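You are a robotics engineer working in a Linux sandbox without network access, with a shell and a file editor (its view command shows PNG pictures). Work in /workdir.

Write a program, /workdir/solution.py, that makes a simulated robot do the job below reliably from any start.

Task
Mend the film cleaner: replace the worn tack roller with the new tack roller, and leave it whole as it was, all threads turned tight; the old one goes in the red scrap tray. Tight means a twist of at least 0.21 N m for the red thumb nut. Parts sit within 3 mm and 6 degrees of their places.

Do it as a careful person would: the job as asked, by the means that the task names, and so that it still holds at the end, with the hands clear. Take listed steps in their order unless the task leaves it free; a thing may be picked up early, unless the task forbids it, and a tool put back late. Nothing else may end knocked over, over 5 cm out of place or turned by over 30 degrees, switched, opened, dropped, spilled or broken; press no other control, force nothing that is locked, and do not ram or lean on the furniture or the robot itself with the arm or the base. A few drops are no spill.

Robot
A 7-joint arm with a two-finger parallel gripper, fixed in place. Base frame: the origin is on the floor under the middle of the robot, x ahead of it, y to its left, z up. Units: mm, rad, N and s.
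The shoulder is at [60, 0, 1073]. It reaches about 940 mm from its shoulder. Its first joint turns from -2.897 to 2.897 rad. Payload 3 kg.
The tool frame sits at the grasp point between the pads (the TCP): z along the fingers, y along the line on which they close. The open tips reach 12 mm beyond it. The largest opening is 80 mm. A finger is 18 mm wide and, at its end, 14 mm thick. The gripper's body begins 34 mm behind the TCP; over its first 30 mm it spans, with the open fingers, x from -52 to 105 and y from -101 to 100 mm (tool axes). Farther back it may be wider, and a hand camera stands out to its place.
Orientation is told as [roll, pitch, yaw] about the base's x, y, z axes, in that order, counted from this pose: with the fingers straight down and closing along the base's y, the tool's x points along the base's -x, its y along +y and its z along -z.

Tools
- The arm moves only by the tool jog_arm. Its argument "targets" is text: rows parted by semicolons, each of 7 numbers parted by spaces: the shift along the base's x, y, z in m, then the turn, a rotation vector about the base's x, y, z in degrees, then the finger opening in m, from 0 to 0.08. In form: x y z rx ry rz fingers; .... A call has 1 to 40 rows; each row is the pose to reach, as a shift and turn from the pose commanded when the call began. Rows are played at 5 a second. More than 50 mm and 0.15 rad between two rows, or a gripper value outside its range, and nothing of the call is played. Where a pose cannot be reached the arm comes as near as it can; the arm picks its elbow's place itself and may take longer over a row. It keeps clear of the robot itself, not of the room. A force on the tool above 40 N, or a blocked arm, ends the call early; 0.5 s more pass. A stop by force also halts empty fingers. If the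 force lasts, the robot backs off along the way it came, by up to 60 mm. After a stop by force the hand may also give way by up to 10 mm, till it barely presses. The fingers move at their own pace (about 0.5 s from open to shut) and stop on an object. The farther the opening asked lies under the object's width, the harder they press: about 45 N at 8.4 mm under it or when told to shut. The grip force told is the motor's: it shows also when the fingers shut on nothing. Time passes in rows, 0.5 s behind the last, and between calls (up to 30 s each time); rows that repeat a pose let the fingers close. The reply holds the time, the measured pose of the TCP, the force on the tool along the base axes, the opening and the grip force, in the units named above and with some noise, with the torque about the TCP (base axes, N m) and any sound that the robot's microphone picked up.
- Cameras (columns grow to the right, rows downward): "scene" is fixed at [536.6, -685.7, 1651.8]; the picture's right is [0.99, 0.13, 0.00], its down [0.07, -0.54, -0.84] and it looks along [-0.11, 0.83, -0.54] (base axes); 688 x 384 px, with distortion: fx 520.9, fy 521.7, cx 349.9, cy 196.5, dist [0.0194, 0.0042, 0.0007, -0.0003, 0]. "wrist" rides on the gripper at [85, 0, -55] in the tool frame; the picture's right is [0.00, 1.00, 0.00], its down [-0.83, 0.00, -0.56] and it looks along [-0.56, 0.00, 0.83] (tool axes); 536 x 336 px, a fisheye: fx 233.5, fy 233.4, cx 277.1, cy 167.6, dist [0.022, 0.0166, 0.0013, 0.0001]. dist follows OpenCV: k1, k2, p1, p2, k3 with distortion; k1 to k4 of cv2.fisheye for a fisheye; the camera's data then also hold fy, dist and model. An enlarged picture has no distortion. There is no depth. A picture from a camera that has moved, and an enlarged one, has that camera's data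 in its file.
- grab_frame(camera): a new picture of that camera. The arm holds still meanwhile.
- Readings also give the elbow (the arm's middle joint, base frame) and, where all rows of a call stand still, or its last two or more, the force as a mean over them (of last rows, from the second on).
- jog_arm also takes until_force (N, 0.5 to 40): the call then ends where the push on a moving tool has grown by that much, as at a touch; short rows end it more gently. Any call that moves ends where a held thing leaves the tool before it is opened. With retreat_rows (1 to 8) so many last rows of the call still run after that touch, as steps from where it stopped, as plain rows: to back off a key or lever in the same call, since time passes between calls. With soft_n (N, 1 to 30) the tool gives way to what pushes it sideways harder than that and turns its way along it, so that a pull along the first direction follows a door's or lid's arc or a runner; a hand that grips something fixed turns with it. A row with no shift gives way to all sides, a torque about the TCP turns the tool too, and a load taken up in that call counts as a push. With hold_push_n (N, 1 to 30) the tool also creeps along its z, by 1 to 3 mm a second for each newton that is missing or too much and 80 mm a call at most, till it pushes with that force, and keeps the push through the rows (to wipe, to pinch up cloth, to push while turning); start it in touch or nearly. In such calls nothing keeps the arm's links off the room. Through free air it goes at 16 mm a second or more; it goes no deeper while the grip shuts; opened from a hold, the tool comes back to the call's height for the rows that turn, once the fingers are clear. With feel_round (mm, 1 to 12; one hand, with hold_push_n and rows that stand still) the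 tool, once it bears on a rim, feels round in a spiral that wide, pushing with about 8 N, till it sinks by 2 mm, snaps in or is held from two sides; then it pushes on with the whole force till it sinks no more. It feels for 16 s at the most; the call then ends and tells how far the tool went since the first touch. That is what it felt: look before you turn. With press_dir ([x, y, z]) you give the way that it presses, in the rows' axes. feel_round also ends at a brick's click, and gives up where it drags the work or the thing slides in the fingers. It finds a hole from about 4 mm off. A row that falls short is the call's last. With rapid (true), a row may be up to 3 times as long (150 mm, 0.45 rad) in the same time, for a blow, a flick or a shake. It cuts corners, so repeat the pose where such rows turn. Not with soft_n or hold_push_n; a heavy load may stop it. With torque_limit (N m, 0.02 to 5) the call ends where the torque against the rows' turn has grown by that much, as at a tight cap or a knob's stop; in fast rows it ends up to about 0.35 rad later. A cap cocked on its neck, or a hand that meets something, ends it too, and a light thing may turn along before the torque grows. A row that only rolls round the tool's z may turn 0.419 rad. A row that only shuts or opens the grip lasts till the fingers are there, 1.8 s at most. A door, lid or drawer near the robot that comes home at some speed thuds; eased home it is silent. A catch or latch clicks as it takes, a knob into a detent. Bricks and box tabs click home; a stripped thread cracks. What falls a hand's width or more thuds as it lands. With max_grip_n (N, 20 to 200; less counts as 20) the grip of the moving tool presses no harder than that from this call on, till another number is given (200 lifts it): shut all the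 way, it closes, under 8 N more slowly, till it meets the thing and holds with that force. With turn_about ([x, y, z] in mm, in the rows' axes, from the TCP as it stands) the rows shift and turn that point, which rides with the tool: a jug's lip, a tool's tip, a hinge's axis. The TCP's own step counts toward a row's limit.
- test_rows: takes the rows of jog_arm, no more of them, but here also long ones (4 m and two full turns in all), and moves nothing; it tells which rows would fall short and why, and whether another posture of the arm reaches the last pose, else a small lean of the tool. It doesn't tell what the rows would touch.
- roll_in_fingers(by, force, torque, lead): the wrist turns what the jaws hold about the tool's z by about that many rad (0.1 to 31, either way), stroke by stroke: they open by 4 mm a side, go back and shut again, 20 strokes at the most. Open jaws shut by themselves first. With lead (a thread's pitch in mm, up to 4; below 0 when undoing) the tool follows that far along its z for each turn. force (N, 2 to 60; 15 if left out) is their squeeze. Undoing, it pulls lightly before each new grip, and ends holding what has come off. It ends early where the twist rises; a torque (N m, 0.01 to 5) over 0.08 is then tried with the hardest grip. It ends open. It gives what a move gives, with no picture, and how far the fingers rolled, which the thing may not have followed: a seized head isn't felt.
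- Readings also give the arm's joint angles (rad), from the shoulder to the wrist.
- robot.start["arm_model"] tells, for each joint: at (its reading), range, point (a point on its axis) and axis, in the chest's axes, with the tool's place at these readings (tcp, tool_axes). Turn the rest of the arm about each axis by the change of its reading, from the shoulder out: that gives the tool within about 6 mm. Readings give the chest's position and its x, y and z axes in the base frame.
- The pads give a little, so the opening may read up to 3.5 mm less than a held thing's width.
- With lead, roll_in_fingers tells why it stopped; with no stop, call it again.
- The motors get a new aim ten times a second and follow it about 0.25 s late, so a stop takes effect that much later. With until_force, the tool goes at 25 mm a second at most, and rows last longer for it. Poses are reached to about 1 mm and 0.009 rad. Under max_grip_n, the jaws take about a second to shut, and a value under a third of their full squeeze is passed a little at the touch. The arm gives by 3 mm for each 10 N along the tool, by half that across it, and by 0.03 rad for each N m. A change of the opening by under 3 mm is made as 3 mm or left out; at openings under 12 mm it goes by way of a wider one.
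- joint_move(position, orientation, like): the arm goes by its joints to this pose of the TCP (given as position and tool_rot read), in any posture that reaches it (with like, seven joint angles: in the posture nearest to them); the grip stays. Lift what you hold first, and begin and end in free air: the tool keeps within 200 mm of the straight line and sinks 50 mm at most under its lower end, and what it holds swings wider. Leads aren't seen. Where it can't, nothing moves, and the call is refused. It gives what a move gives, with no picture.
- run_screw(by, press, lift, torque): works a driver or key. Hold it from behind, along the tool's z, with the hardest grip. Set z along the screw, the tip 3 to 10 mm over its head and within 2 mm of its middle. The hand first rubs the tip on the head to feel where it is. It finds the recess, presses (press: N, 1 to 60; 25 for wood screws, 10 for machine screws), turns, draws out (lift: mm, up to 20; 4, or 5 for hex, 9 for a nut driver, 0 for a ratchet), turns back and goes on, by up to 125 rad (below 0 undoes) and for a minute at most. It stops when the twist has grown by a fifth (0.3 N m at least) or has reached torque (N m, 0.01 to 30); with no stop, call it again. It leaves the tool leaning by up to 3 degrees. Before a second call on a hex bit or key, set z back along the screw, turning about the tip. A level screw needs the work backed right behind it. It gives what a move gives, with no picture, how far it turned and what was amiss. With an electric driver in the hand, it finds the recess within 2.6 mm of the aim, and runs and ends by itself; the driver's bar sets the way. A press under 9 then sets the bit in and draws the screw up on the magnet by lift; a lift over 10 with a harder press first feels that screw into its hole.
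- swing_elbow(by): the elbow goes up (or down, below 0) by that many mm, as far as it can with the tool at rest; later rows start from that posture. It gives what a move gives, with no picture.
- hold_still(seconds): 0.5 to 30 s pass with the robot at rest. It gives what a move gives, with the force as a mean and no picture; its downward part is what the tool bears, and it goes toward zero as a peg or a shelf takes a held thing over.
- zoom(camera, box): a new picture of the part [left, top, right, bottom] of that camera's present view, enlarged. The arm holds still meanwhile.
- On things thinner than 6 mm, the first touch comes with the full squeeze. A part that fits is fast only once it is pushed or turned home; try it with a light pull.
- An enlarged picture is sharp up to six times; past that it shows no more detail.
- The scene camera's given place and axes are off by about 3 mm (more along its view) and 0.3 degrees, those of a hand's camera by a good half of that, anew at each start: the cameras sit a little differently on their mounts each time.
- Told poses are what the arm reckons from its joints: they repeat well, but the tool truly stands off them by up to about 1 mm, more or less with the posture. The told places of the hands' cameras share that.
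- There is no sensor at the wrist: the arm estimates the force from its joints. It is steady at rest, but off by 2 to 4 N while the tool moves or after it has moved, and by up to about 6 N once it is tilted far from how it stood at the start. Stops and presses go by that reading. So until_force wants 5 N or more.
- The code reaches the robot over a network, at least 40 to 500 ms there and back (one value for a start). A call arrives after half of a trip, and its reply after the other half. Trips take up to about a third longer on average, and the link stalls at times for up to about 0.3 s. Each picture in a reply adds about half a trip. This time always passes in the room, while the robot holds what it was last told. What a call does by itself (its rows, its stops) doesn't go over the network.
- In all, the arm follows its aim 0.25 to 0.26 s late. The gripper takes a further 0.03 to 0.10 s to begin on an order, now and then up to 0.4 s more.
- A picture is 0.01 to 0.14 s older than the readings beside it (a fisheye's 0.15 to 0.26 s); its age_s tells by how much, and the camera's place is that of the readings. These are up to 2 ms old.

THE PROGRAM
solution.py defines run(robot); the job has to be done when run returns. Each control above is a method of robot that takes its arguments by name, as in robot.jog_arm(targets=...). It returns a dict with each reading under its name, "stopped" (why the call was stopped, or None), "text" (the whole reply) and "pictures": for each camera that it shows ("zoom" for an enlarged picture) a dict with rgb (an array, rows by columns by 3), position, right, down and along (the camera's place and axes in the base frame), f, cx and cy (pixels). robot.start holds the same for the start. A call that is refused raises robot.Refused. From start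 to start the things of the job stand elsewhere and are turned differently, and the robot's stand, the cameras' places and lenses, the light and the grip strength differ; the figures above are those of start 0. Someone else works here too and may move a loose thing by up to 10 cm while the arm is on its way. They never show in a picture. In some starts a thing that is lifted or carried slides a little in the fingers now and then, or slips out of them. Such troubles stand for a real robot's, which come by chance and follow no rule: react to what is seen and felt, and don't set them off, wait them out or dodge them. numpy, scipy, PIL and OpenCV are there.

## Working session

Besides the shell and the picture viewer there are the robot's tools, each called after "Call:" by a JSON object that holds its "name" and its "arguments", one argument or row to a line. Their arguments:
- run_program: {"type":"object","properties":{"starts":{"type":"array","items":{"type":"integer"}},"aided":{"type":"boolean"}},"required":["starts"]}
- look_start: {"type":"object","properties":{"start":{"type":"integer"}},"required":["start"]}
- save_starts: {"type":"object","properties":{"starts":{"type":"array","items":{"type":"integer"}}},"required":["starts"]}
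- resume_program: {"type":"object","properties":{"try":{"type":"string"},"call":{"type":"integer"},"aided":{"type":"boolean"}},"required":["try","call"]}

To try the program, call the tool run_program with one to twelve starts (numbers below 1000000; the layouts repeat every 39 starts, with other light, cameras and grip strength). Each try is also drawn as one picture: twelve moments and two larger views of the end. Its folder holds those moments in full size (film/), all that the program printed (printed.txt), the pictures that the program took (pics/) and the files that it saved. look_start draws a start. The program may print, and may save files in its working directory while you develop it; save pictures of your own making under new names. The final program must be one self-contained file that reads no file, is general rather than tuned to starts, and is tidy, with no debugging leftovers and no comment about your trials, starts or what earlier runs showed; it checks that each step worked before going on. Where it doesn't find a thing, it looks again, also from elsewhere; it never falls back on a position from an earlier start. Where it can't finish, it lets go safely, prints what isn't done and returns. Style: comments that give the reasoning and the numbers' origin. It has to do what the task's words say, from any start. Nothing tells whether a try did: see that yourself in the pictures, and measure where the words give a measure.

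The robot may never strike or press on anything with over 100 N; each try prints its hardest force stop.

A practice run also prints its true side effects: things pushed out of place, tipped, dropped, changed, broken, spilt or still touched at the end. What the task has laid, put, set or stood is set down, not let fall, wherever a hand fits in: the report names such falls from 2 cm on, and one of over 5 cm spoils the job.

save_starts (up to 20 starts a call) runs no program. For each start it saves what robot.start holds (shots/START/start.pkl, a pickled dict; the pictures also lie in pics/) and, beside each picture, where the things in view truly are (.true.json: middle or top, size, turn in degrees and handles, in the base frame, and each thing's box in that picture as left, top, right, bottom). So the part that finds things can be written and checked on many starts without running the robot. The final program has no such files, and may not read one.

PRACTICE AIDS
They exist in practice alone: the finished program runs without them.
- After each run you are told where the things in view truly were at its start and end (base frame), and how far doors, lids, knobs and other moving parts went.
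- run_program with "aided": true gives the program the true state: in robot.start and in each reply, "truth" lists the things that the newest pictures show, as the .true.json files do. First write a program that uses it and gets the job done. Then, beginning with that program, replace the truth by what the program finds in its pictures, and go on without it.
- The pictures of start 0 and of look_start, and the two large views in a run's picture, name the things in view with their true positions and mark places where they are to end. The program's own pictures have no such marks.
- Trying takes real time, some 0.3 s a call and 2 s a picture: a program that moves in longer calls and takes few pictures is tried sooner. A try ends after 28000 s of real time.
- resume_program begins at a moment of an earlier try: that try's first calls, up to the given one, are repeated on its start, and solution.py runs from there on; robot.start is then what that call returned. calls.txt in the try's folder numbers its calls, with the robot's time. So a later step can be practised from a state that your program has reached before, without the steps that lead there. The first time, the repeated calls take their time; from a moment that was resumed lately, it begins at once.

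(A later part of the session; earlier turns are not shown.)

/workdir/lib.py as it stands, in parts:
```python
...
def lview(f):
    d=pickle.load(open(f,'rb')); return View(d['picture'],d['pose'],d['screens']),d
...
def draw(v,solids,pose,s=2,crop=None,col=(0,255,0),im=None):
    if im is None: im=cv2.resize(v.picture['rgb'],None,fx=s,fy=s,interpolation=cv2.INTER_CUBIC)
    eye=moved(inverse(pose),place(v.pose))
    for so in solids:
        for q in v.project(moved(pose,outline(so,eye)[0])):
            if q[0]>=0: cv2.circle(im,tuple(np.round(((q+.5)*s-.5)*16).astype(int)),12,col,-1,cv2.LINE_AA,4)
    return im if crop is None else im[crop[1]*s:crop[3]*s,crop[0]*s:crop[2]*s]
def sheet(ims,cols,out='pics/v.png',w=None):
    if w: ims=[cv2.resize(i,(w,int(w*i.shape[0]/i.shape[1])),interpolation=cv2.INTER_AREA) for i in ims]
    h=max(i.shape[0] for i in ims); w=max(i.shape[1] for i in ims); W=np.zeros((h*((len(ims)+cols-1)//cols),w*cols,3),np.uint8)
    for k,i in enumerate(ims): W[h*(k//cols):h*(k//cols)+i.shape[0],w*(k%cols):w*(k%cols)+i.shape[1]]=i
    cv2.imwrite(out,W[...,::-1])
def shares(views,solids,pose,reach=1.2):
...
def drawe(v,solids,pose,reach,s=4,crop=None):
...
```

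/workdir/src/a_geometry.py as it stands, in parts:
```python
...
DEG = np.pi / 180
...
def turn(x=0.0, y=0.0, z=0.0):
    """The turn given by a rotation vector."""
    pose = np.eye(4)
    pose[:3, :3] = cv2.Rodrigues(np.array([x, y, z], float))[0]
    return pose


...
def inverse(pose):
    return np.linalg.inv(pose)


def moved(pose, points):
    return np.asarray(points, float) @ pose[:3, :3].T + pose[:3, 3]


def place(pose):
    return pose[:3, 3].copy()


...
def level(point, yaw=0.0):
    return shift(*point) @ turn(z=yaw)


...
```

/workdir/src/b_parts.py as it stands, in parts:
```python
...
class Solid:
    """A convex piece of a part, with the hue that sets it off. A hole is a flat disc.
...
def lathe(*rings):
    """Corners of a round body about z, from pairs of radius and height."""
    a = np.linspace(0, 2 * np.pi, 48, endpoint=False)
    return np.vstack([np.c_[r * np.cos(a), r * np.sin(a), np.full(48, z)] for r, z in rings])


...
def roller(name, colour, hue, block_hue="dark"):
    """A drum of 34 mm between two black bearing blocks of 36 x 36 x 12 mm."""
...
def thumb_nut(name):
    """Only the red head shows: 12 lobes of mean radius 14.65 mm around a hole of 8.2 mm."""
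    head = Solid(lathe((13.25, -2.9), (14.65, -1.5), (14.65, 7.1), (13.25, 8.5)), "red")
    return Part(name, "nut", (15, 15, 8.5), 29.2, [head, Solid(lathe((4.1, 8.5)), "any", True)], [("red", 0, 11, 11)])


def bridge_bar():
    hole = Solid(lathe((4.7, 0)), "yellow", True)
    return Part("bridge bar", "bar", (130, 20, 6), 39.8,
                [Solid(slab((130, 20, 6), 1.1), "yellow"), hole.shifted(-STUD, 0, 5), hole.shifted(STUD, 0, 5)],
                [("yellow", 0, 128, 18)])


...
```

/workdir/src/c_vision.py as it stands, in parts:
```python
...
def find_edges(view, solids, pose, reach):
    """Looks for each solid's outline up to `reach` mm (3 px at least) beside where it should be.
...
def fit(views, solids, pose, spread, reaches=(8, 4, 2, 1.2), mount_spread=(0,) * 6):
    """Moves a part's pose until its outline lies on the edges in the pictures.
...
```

```bash
cd /workdir && cat > m6.py <<'E'
from lib import *
import sys
ims=[]
for f in sys.argv[1:]:
    v,d=lview('runs/'+f)
    parts={'bridge bar':bridge_bar(),'worn tack roller':roller('', 'dull','any'),'new tack roller':roller('','blue','blue'),'white adhesive roll':roller('','white','any')}
    im=cv2.resize(v.picture['rgb'],None,fx=1.5,fy=1.5,interpolation=cv2.INTER_CUBIC)
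    if d['held']:
        p=parts.get(d['held'],thumb_nut(''))
        im=draw(v,p.solids,d['tool']@d['grasp'],s=1.5,im=im)
        print(f,d['held'],shares([v],p.solids,d['tool']@d['grasp'],2))
    ims.append(im)
sheet(ims,2)
E
python m6.py 023_start0/v0097.pkl 023_start0/v0138.pkl 023_start0/v0204.pkl 023_start0/v0326.pkl 023_start0/v0056.pkl 023_start0/v0200.pkl; ls runs/023_start0 | grep -v "^v0" | head -30; cat runs/023_start0/printed.txt | tail -20
```

```text
023_start0/v0097.pkl bridge bar [['22/25/26', '0/0/0', '47/72/72']]
023_start0/v0138.pkl worn tack roller [['29/38/39', '0/0/0', '10/10/33']]
023_start0/v0204.pkl new tack roller [['32/35/39', '0/0/0', '10/16/31']]
023_start0/v0326.pkl bridge bar [['24/26/26', '0/0/0', '31/72/72']]
023_start0/v0056.pkl left thumb nut [['9/15/59', '9/42/72']]
023_start0/v0200.pkl new tack roller [['28/37/40', '0/0/0', '8/27/31']]
calls.txt
film
film.png
log.txt
pics
printed.txt
solution.py
state0037.pkl
state0066.pkl
state0085.pkl
state0104.pkl
state0123.pkl
state0173.pkl
state0264.pkl
state0300.pkl
state0331.pkl
state0371.pkl
Done: take off the left thumb nut.
Done: take off the right thumb nut.
Done: take off the bridge bar.
Done: take off the white adhesive roll.
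Trying again: something lies where the worn tack roller was to go.
Done: lay the worn tack roller in the tray.
Done: put in the new tack roller.
Done: put in the white adhesive roll.
Done: put in the bridge bar.
Done: tighten the left thumb nut.
Done: tighten the right thumb nut.
```

View /workdir/pics/v.png

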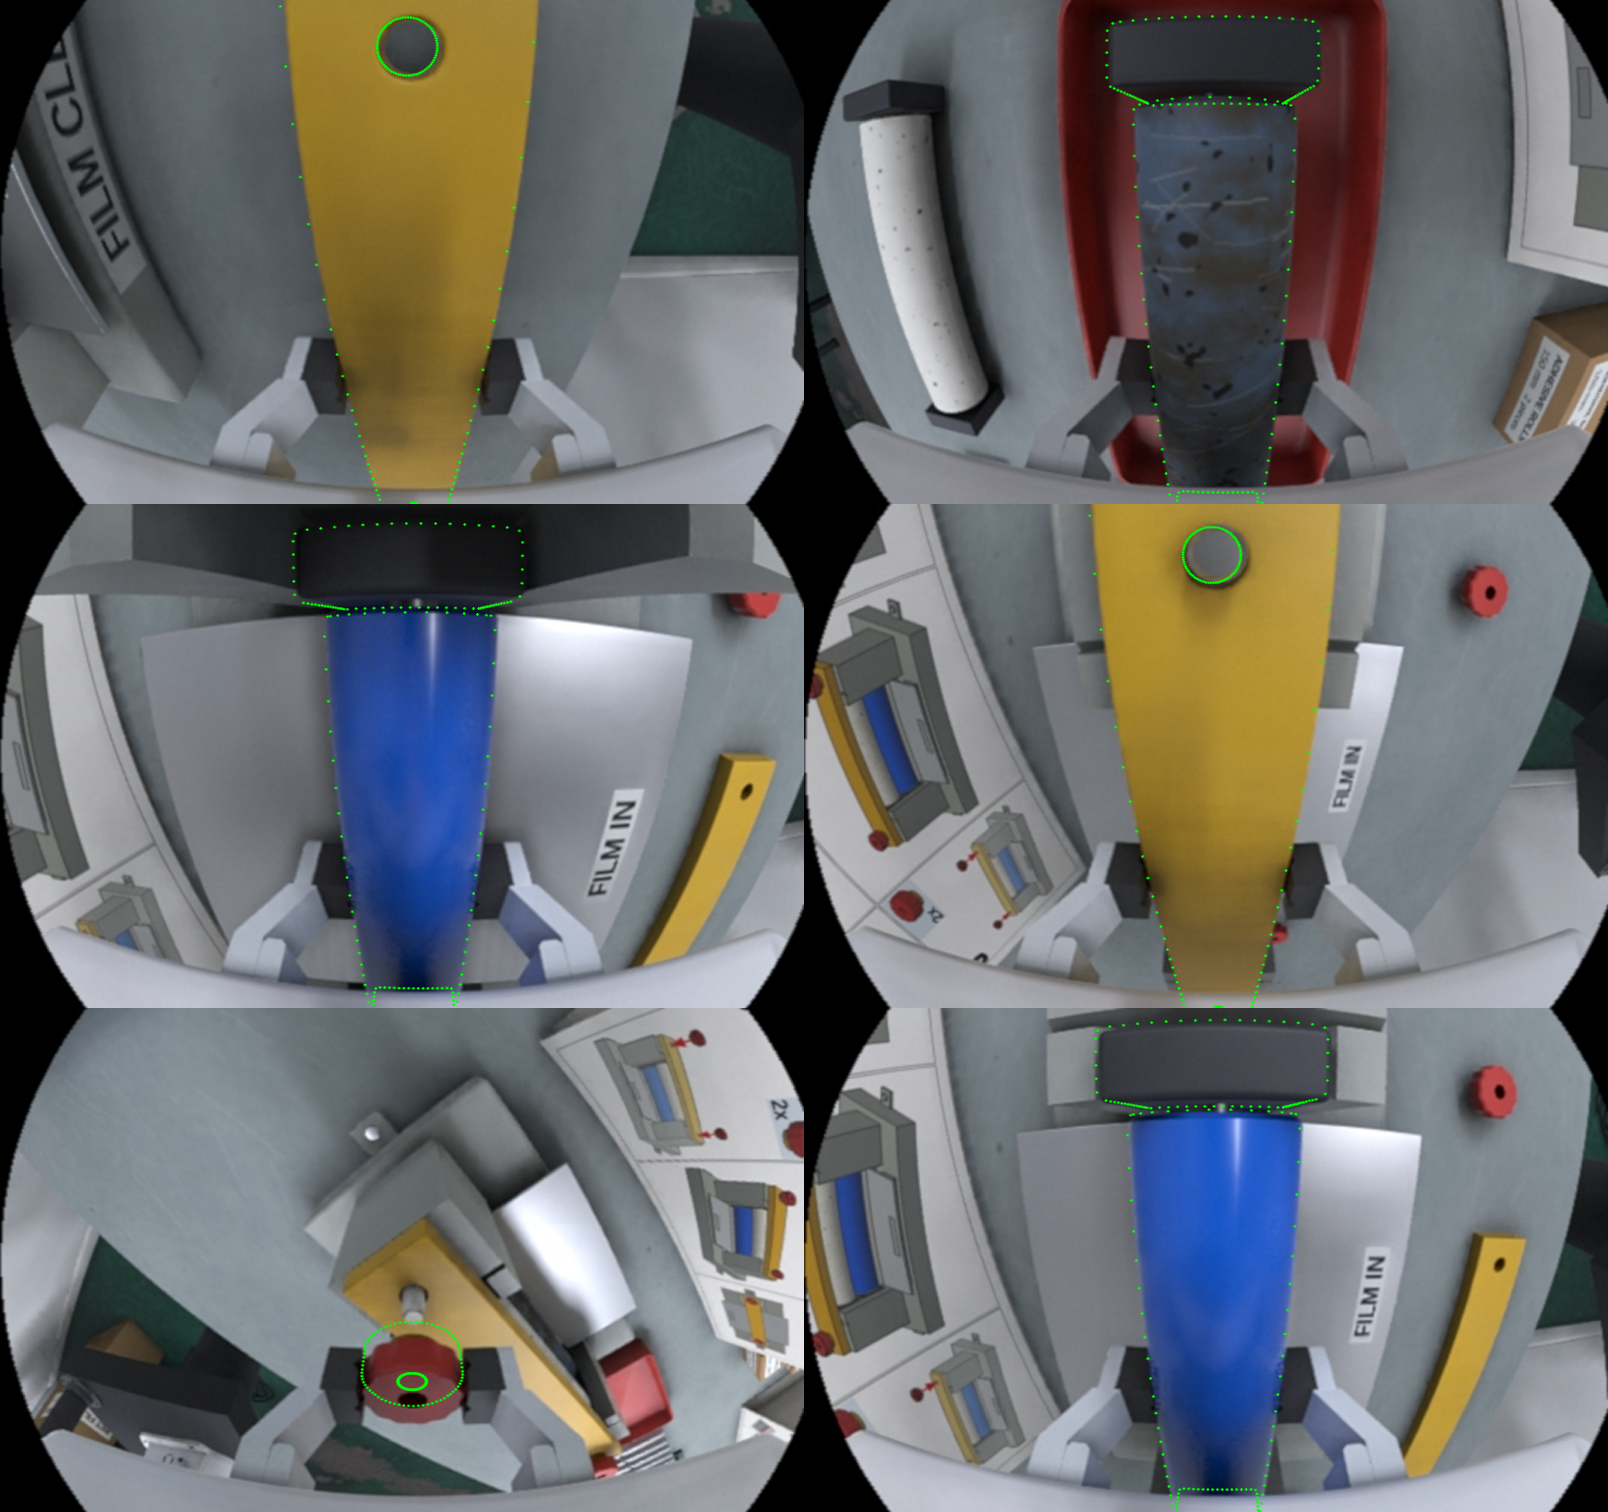

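```bash
cd /workdir && for r in runs/02[0-3]_*; do echo "== $r $(grep -c 'not in the fingers' $r/printed.txt)"; grep -E "recover|thud|sound" -A3 $r/log.txt 2>/dev/null | grep -E "thud|sound|spot" | cut -c1-220 | head -12; done | head -70; grep -E "fit_lying" runs/023_start0/log.txt | sed -n 1,40p | awk '$1>660 && $1<750'
```

```text
== runs/020_start36 0
== runs/020_start76 0
== runs/021_start0 0
== runs/021_start2 0
== runs/021_start22 0
== runs/021_start27 0
== runs/021_start31 0
== runs/021_start4 0
== runs/021_start47 0
== runs/021_start52 0
== runs/021_start7 0
  707.2 #151  > jog_arm {} stopped in row 16: the held thing left the tool; the commanded pose is now  ['heard: thud'] [0.9, 0.6, 1.0] 0.0  z 940.0 j3 0.663
== runs/021_start76 0
== runs/022_start0 0
== runs/022_start2 0
== runs/022_start22 0
== runs/022_start27 0
== runs/022_start31 0
== runs/022_start47 0
== runs/022_start52 0
== runs/022_start7 1
  515.0 #74  spot right thumb nut True (181.4 -132.5 8.4|r0.0 p0.0 y-0.5) 1.0 ['T(-225 -74 9 y176 t0)', 'T(182 -132 9 y205 t0)']
== runs/023_start0 0
== runs/023_start22 1
== runs/023_start27 2
  316.0 #54  spot left thumb nut True (-94.1 -166.0 8.4|r0.0 p0.0 y-178.3) 1.0 ['T(-94 -166 9 y22 t0)', 'T(112 0 137 y0 t0)']
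  911.7 #222  spot worn tack roller True (194.9 -125.8 18.6|r0.0 p0.0 y1.6) 0.69 ['T(195 -126 18 y182 t90)']
== runs/023_start31 1
  537.2 #75  spot right thumb nut True (201.8 -121.5 8.3|r0.0 p0.0 y-176.8) 1.0 ['T(-103 -165 10 y26 t0)', 'T(202 -122 10 y23 t0)']
== runs/023_start47 3
  516.7 #73  > jog_arm {} stopped in row 31: the held thing left the tool ['heard: thud'] [-0.6, 1.8, 2.0] 0.0  z 822.8 j3,7 [0.478, -1.503]  524.4
  533.1 #77  spot right thumb nut True (109.7 -151.2 8.3|r0.0 p0.0 y-176.8) 1.0 ['T(-256 -1 10 y35 t0)', 'T(109 -151 10 y78 t0)']
  982.6 #276  spot bridge bar True (-461.7 2.1 6.9|r0.0 p0.0 y-91.0) 1.0 ['T(-464 1 7 y-91 t0)']
 1011.9 #292  spot bridge bar True (-462.1 0.7 7.0|r0.0 p0.0 y-90.9) 1.0 ['T(-464 -0 7 y-91 t0)']
== runs/023_start7 1
  505.2 #67  > jog_arm {} stopped in row 32: the held thing left the tool ['heard: thud'] [-0.3, -1.6, -0.1] 0.0  z 841.0 j3,7 [0.473, -1.393]  513.1
  520.7 #71  spot right thumb nut True (206.9 -120.4 8.6|r0.0 p0.0 y179.9) 0.99 ['T(-222 -59 9 y34 t0)', 'T(207 -121 9 y-99 t180)']
  666.0 #140  fit_lying (291.9 28.2 16.7|r0.1 p0.1 y0.1) 0.0
  674.7 #143    fit_lying (320.2 28.6 16.8|r-0.8 p0.1 y0.2) 0.61
  685.8 #148  fit_lying (320.3 30.2 14.7|r-1.0 p-0.0 y-0.1) 1.0
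  713.0 #158  fit_lying (320.2 29.9 14.8|r-0.9 p0.2 y-0.3) 0.47
  721.5 #161    fit_lying (295.2 28.7 16.0|r0.1 p0.8 y0.2) 1.0
  732.3 #166  fit_lying (292.1 29.8 14.9|r-0.5 p0.3 y-0.2) 1.0
  745.7 #173    fit_lying (292.2 30.2 15.1|r0.3 p0.1 y-0.3) 1.0
```

```bash
cd /workdir && grep -v -E "route|settle|set_down|FORCE|swing" runs/023_start27/log.txt | awk '/===== worn/{f=1} f' | cut -c1-200 | head -24; echo; grep -v -E "route|settle|set_down|FORCE|swing" runs/023_start31/log.txt | awk '/===== worn/{f=1} f' | cut -c1-200 | head -12; grep "spot scrap" runs/023_start31/log.txt runs/023_start27/log.txt | head -4; cat o1.py
```

```text
  700.3 #139 ===== worn tack roller
  700.3 #139 lift_out worn tack roller
  729.5 #153  close_on worn tack roller 33.7 41.9 (3.1 0.6 61.3|r0.0 p-13.5 y-0.3)
  743.7 #157  inspect True part (0.3 0.5 168.4|r0.1 p0.2 y-0.3) raw (0.3 0.3 168.4|r0.1 p0.2 y-0.1) 0.91 hold [ 2.8 -0.  -0.3] tool (3.1 0.5 168.1|r0.0 p-13.4 y-0.3) ['T(-0 0 168 y0 t0)']
  743.7 #157 scrap worn tack roller
  743.7 #157  plan_scrapping (200.4 -14.1 26.7|r4.6 p0.2 y90.1) (200.5 -64.1 26.9|r4.6 p0.2 y90.1)
  743.7 #157  park worn tack roller (-20.4 -815.1 -739.6|r0.0 p0.0 y45.0)
  752.7 #160   inspect True part (209.7 -195.1 42.8|r-0.2 p0.1 y0.3) raw (209.7 -195.3 42.8|r-0.3 p0.1 y0.4) 0.91 hold [ 2.8 -0.  -0.2] tool (212.5 -195.1 42.6|r-0.3 p-13.4 y0.4) ['T(209 -195 42 y0 t0
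  767.4 #167    fit_lying (210.3 -198.8 18.4|r0.0 p0.0 y2.5) 0.55
  767.4 #167    fit_lying (188.8 -338.7 18.0|r0.0 p0.0 y169.6) 0.23
  767.4 #167    fit_lying (185.7 -230.4 17.8|r0.0 p0.0 y147.2) 0.23
  767.4 #167    fit_lying (275.7 -215.5 18.6|r0.0 p0.0 y39.3) 0.14
  767.4 #167   spot worn tack roller False False 0.14 ['T(210 -194 18 y0 t0)']
  767.4 #167   search worn tack roller
  776.8 #170     fit_lying (135.5 -182.3 17.8|r0.0 p0.0 y87.8) 0.25
  776.8 #170     fit_lying (419.9 7.0 18.1|r0.0 p0.0 y19.9) 0.37
  776.8 #170     fit_lying (393.6 305.4 18.0|r0.0 p0.0 y39.0) 0.36
  776.8 #170     fit_lying (163.4 -180.8 17.6|r0.0 p0.0 y106.7) 0.19
  776.8 #170    spot worn tack roller False False 0.08 ['T(210 -194 18 y0 t0)']
  784.7 #173     fit_lying (346.7 -88.9 17.6|r0.0 p0.0 y88.5) 0.41
  784.7 #173     fit_lying (138.9 -103.2 18.1|r0.0 p0.0 y77.4) 0.44
  784.7 #173     fit_lying (-168.3 100.5 17.8|r0.0 p0.0 y98.9) 0.28
  784.7 #173     fit_lying (-230.1 25.6 17.9|r0.0 p0.0 y12.2) 0.38
  784.7 #173    spot worn tack roller False False 0.38 ['T(210 -194 18 y0 t0)']

  673.6 #144 ===== worn tack roller
  673.6 #144 lift_out worn tack roller
  693.4 #153  close_on worn tack roller 33.7 40.1 (3.3 -0.1 60.3|r0.2 p-13.1 y-0.0)
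  707.1 #157  inspect True part (0.2 0.2 169.0|r-0.0 p0.6 y0.1) raw (0.2 -0.0 169.0|r0.3 p0.6 y-0.1) 0.91 hold [ 2.7  0.  -1.2] tool (2.9 0.2 167.7|r0.2 p-13.1 y-0.0) ['T(-0 -0 169 y0 t0)']
  707.1 #157 scrap worn tack roller
  707.1 #157   !! plan_scrapping the hand has no room at the tray
  707.1 #157  !! scrap the hand has no room at the tray
  707.1 #157 get_clear
  710.5 #158 scrap worn tack roller
  710.5 #158   !! plan_scrapping the hand has no room at the tray
  710.5 #158  !! scrap the hand has no room at the tray
  710.5 #158 get_clear
runs/023_start31/log.txt:   70.3 #37 spot scrap tray True (291.8 31.4 16.6|r0.4 p-1.1 y-0.4) 0.95 ['T(290 30 16 y0 t0)']
runs/023_start27/log.txt:   76.8 #37 spot scrap tray True (208.8 -6.1 19.0|r4.6 p0.2 y90.1) 0.98 ['T(207 -5 19 y-90 t4)']
runs/023_start27/log.txt:  854.8 #196   spot scrap tray True (213.2 -4.0 15.2|r0.7 p-0.5 y87.2) 0.76 ['T(207 -5 19 y-90 t4)']
runs/023_start27/log.txt: 1036.5 #265   spot scrap tray True (204.7 30.6 17.5|r3.9 p-0.7 y90.0) 0.95 ['T(203 32 19 y-90 t4)']
# offline planning over all layouts
from lib import *
import json,time
class R:
    def __init__(s,st): s.start=st
S=[lstate(r) for r in glob.glob('runs/021_start*')]
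def world(k):
    st=pickle.load(open(f'shots/{k}/start.pkl','rb')); job=Job(R(st))
    T=sum((json.load(open(f))['things'] for f in glob.glob(f'shots/{k}/pics/*.true.json')),[])
    g=lambda n:[t for t in T if t['name'].startswith(n)][0]
    bar=g('yellow'); F=level((*bar['centre'][:2],740),bar['yaw']*DEG)
    if F[:3,1]@(place(F)-job.arm.shoulder)<0: F=F@turn(z=np.pi)
    job.frame=F
    places = {job.nuts[0]: (-STUD, 0, NUT_SEAT), job.nuts[1]: (STUD, 0, NUT_SEAT), job.bar: (0, 0, BAR_SEAT), job.white: (0, 0, ROLL_SEAT), job.worn: (0, 0, TACK_SEAT)}
    for part, point in places.items(): part.pose = part.seat = job.seats[part] = F @ shift(*point)
    job.seats[job.new]=job.seats[job.worn]
    t=g('new'); job.new.pose=level(t['centre'],t['yaw']*DEG)
    t=g('red scrap'); job.tray.pose=level((*(t.get('top') or t['centre'])[:2],(t['top'][2]+11) if 'top' in t else t['centre'][2]),t['yaw']*DEG)
    b=job.bench=Bench(job.arm,F,job.parts); u,v=b.grid[...,0],b.grid[...,1]
    s=S[k%len(S)]
    b.clutter=s['bench']['clutter']*((v>150)&(u>-260)|(u>435)|(u<-590)); b.clutter[(b.terrain(20,clutter=False)>0)&(b.clutter<60)]=0
    b.open_table=(v>-258)&(u>-595)&(b.clutter==0)&(b.terrain(12,clutter=False)==0)&((v<150)|(u<-260))
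    return job
def uv(j,p):
    m=inverse(j.frame)@p
    if m[2,2]<0: m=m@FINGERS_DOWN@turn(z=np.pi); return '[%.0f %.0f r%.0f p%.0f y%.0f]'%(*place(m)[:2],*Rotation.from_matrix(m[:3,:3]).as_euler('xyz',degrees=True))
    return '(%.0f %.0f y%.0f)'%(*place(m)[:2],heading(m)/DEG)
def sim(k):
    j=world(k); a,b=j.arm,j.bench; out=[]
    def travel(t):
        r=[a.pose]+b.route(t); rows=[x for p,q in zip(r,r[1:]) for x in a.line(p,q)]
        if not all(a.reaches(x) for x in rows) or max(a.twist(x) for x in rows)>155*DEG: out.append('!!ROUTE%d/%.0f'%(sum(not a.reaches(x) for x in rows),max(a.twist(x) for x in rows)/DEG))
        a.pose=t
    def hold(p,h): a.held=p; a.grasp=inverse(h); p.seat=None; a.gap=p.width; a.opening=0
    def park(p,nh=None):
        pose=b.plan_parking(p,inverse(a.grasp),WORK_GRIPS[p.kind] if nh is None else nh); travel(raised(pose,25)@inverse(a.grasp)); p.pose=pose; a.held=None; a.gap=a.opening=p.width+10; out.append(uv(j,pose)); travel(j.within_reach(raised(a.pose,100)))
    def pick(p,ch):
        pose,h,a.opening=b.plan_pick(p,ch); travel(j.within_reach(raised(pose@h,150))); travel(shift(*(way_off(pose,pose@h)*45))@pose@h); a.pose=raised(pose@h,15); hold(p,h)
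        if h is not ch[0][1]: out.append('PICK'+uv(j,pose@h))
        return h is ch[0][1]
    a.pose=j.frame@tool_at((-112,0,180),0)
    try:
        for n in j.nuts:
            s=j.over_stud(n.seat,1); a.opening=51; travel(raised(s@WORK_GRIPS['nut'],40)); a.pose=raised(s@turn(z=160*DEG)@WORK_GRIPS['nut'],25); hold(n,WORK_GRIPS['nut']); park(n)
        for p in (j.bar,j.white,j.worn):
            a.opening=p.width+14; travel(at_height(p.seat@WORK_GRIPS[p.kind],740+178)); hold(p,WORK_GRIPS[p.kind])
            if p is not j.worn: park(p)
        holds=[inverse(a.grasp)]+[h for _,h in grips(p,(0,))]; pose,h=b.plan_scrapping(p,j.tray,holds)
        if h is not holds[0]: out.append('REGRIP'); park(p,h); pick(p,[(0,h)]+grips(p))
        out.append('TRAY'+uv(j,pose@h)); travel(raised(pose@h,42)); p.pose=pose; a.held=None; travel(j.within_reach(raised(a.pose,58)))
        for p in (j.new,j.white,j.bar,*j.nuts):
            if not pick(p,grips(p)): park(p); pick(p,grips(p))
            s=j.over_stud(j.seats[p],-1) if p.kind=='nut' else j.seats[p]
            travel(at_height(s@WORK_GRIPS[p.kind],740+160)); a.held=None; p.pose=p.seat=j.seats[p]
            pt=place(inverse(j.frame)@p.seat); t=j.frame@tool_at((pt[0],-25,max(pt[2]+45,165)),-90*DEG)
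            if not a.reaches(t): out.append('!!LOOK')
            travel(j.within_reach(t))
    except Mishap as e: out.append('!! '+str(e))
    print(k,'sh(%.0f %.0f)'%tuple(moved(inverse(j.frame),a.shoulder)[:2]),*out,flush=True)
if __name__=='__main__':
    for k in (map(int,sys.argv[1:]) if sys.argv[1:] else range(39)): sim(k)
```

```bash
cd /workdir && cat > m7.py <<'E'
from lib import *
v,d=lview('runs/023_start27/v0167.pkl'); F=d['frame']
p=roller('','dull','any')
g=F@level((210.3,-198.8,18.4),2.5*DEG); t=F@level((210,-194.5,18),0)
print(shares([v],p.solids,g),shares([v],p.solids,t,2))
ims=[drawe(v,p.solids,g,2,3),drawe(v,p.solids,t,3,3)]
v2,_=lview('runs/023_start27/v0173.pkl'); ims.append(drawe(v2,p.solids,t,3,4))
ims.append(cv2.resize(v.picture['rgb'],None,fx=1.4,fy=1.4))
sheet(ims,4)
E
python m7.py; python -c "
import cv2;i=cv2.imread('/workdir/pics/v.png');print(i.shape);cv2.imwrite('/workdir/pics/v.png',cv2.resize(i,None,fx=.6,fy=.6,interpolation=cv2.INTER_AREA))"
```

```text
[['46/67/72', '29/32/53', '49/49/49']] [['63/72/72', '53/53/53', '49/49/49']]
(582, 3000, 3)
```

View /workdir/pics/v.png

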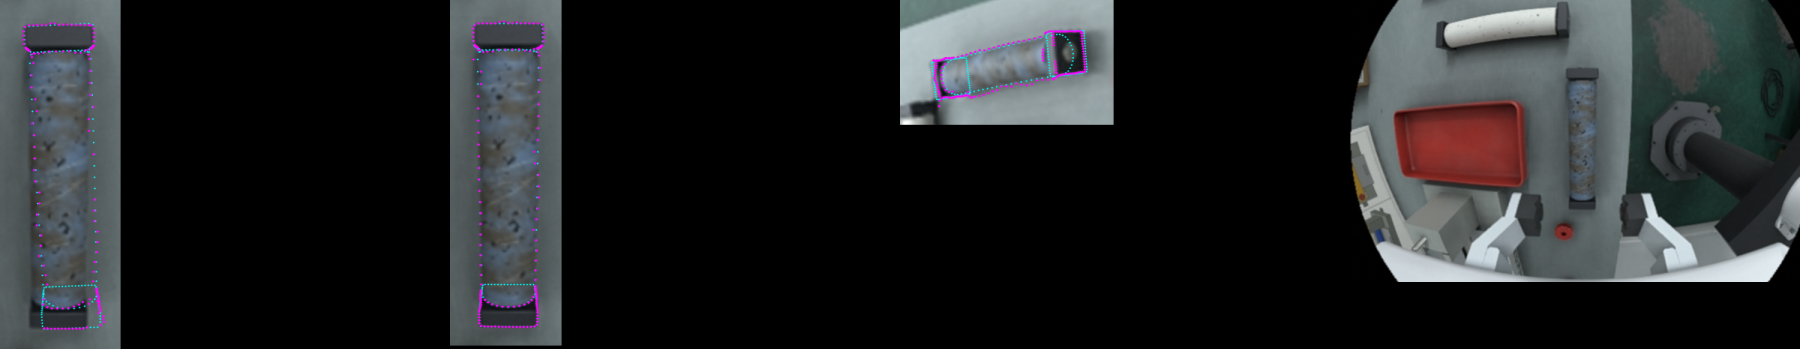

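```bash
cd /workdir && cat > m8.py <<'E'
from lib import *
ims=[]
head=thumb_nut('').solids[0]
for f in ('v0077','v0074'):
    v,d=lview(f'runs/023_start7/{f}.pkl'); F=d['frame']
    g=F@level((207,-120.6,8.5))@turn(y=np.pi)
    for r in (8,8.5,9,9.5,10):
        boss=Solid(lathe((r,-8.5),(r,-2.9)),'yellow')
        p,s,_=fit([v],[head,boss],g,(5,5,1,0,0,0),(4,2,1.2))
        e=find_edges(v,[head,boss],p,1.5); n,pts,nor,pix=e[1]
        m=np.sum(moved(inverse(v.pose)@p,pts)*nor,axis=1)
        print(f,r,place(inverse(F)@p),round(s,2),shares([v],[head,boss],p),'rms %.2f'%m.std(), 'mean %.2f'%m.mean())
        if r==9: ims.append(drawe(v,[head,boss],p,1.5,8))
sheet(ims,2)
E
python m8.py
```

```text
v0077 8 [ 207.42 -121.53   10.41] 0.68 [['70/71/71', '50/72/72']] rms 0.71 mean -0.20
v0077 8.5 [ 207.47 -121.48    9.97] 0.86 [['71/71/71', '63/72/72']] rms 0.53 mean -0.07
v0077 9 [ 207.1  -120.75    8.72] 0.88 [['68/69/69', '63/72/72']] rms 0.38 mean 0.18
v0077 9.5 [ 206.74 -119.98    7.59] 0.83 [['65/68/68', '61/72/72']] rms 0.30 mean 0.46
v0077 10 [ 206.78 -120.07    7.59] 0.58 [['62/65/65', '45/70/72']] rms 0.24 mean 0.78
v0074 8 [ 206.87 -120.56    8.6 ] 1.0 [['72/72/72', '72/72/72']] rms 0.29 mean -0.75
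v0074 8.5 [ 206.73 -120.36    8.52] 1.0 [['72/72/72', '72/72/72']] rms 0.19 mean -0.28
v0074 9 [ 206.57 -120.13    7.4 ] 1.0 [['72/72/72', '72/72/72']] rms 0.19 mean 0.18
v0074 9.5 [ 206.63 -120.17    6.9 ] 1.0 [['72/72/72', '72/72/72']] rms 0.29 mean 0.66
v0074 10 [ 206.67 -120.22    7.02] 0.6 [['72/72/72', '43/72/72']] rms 0.28 mean 1.14
```

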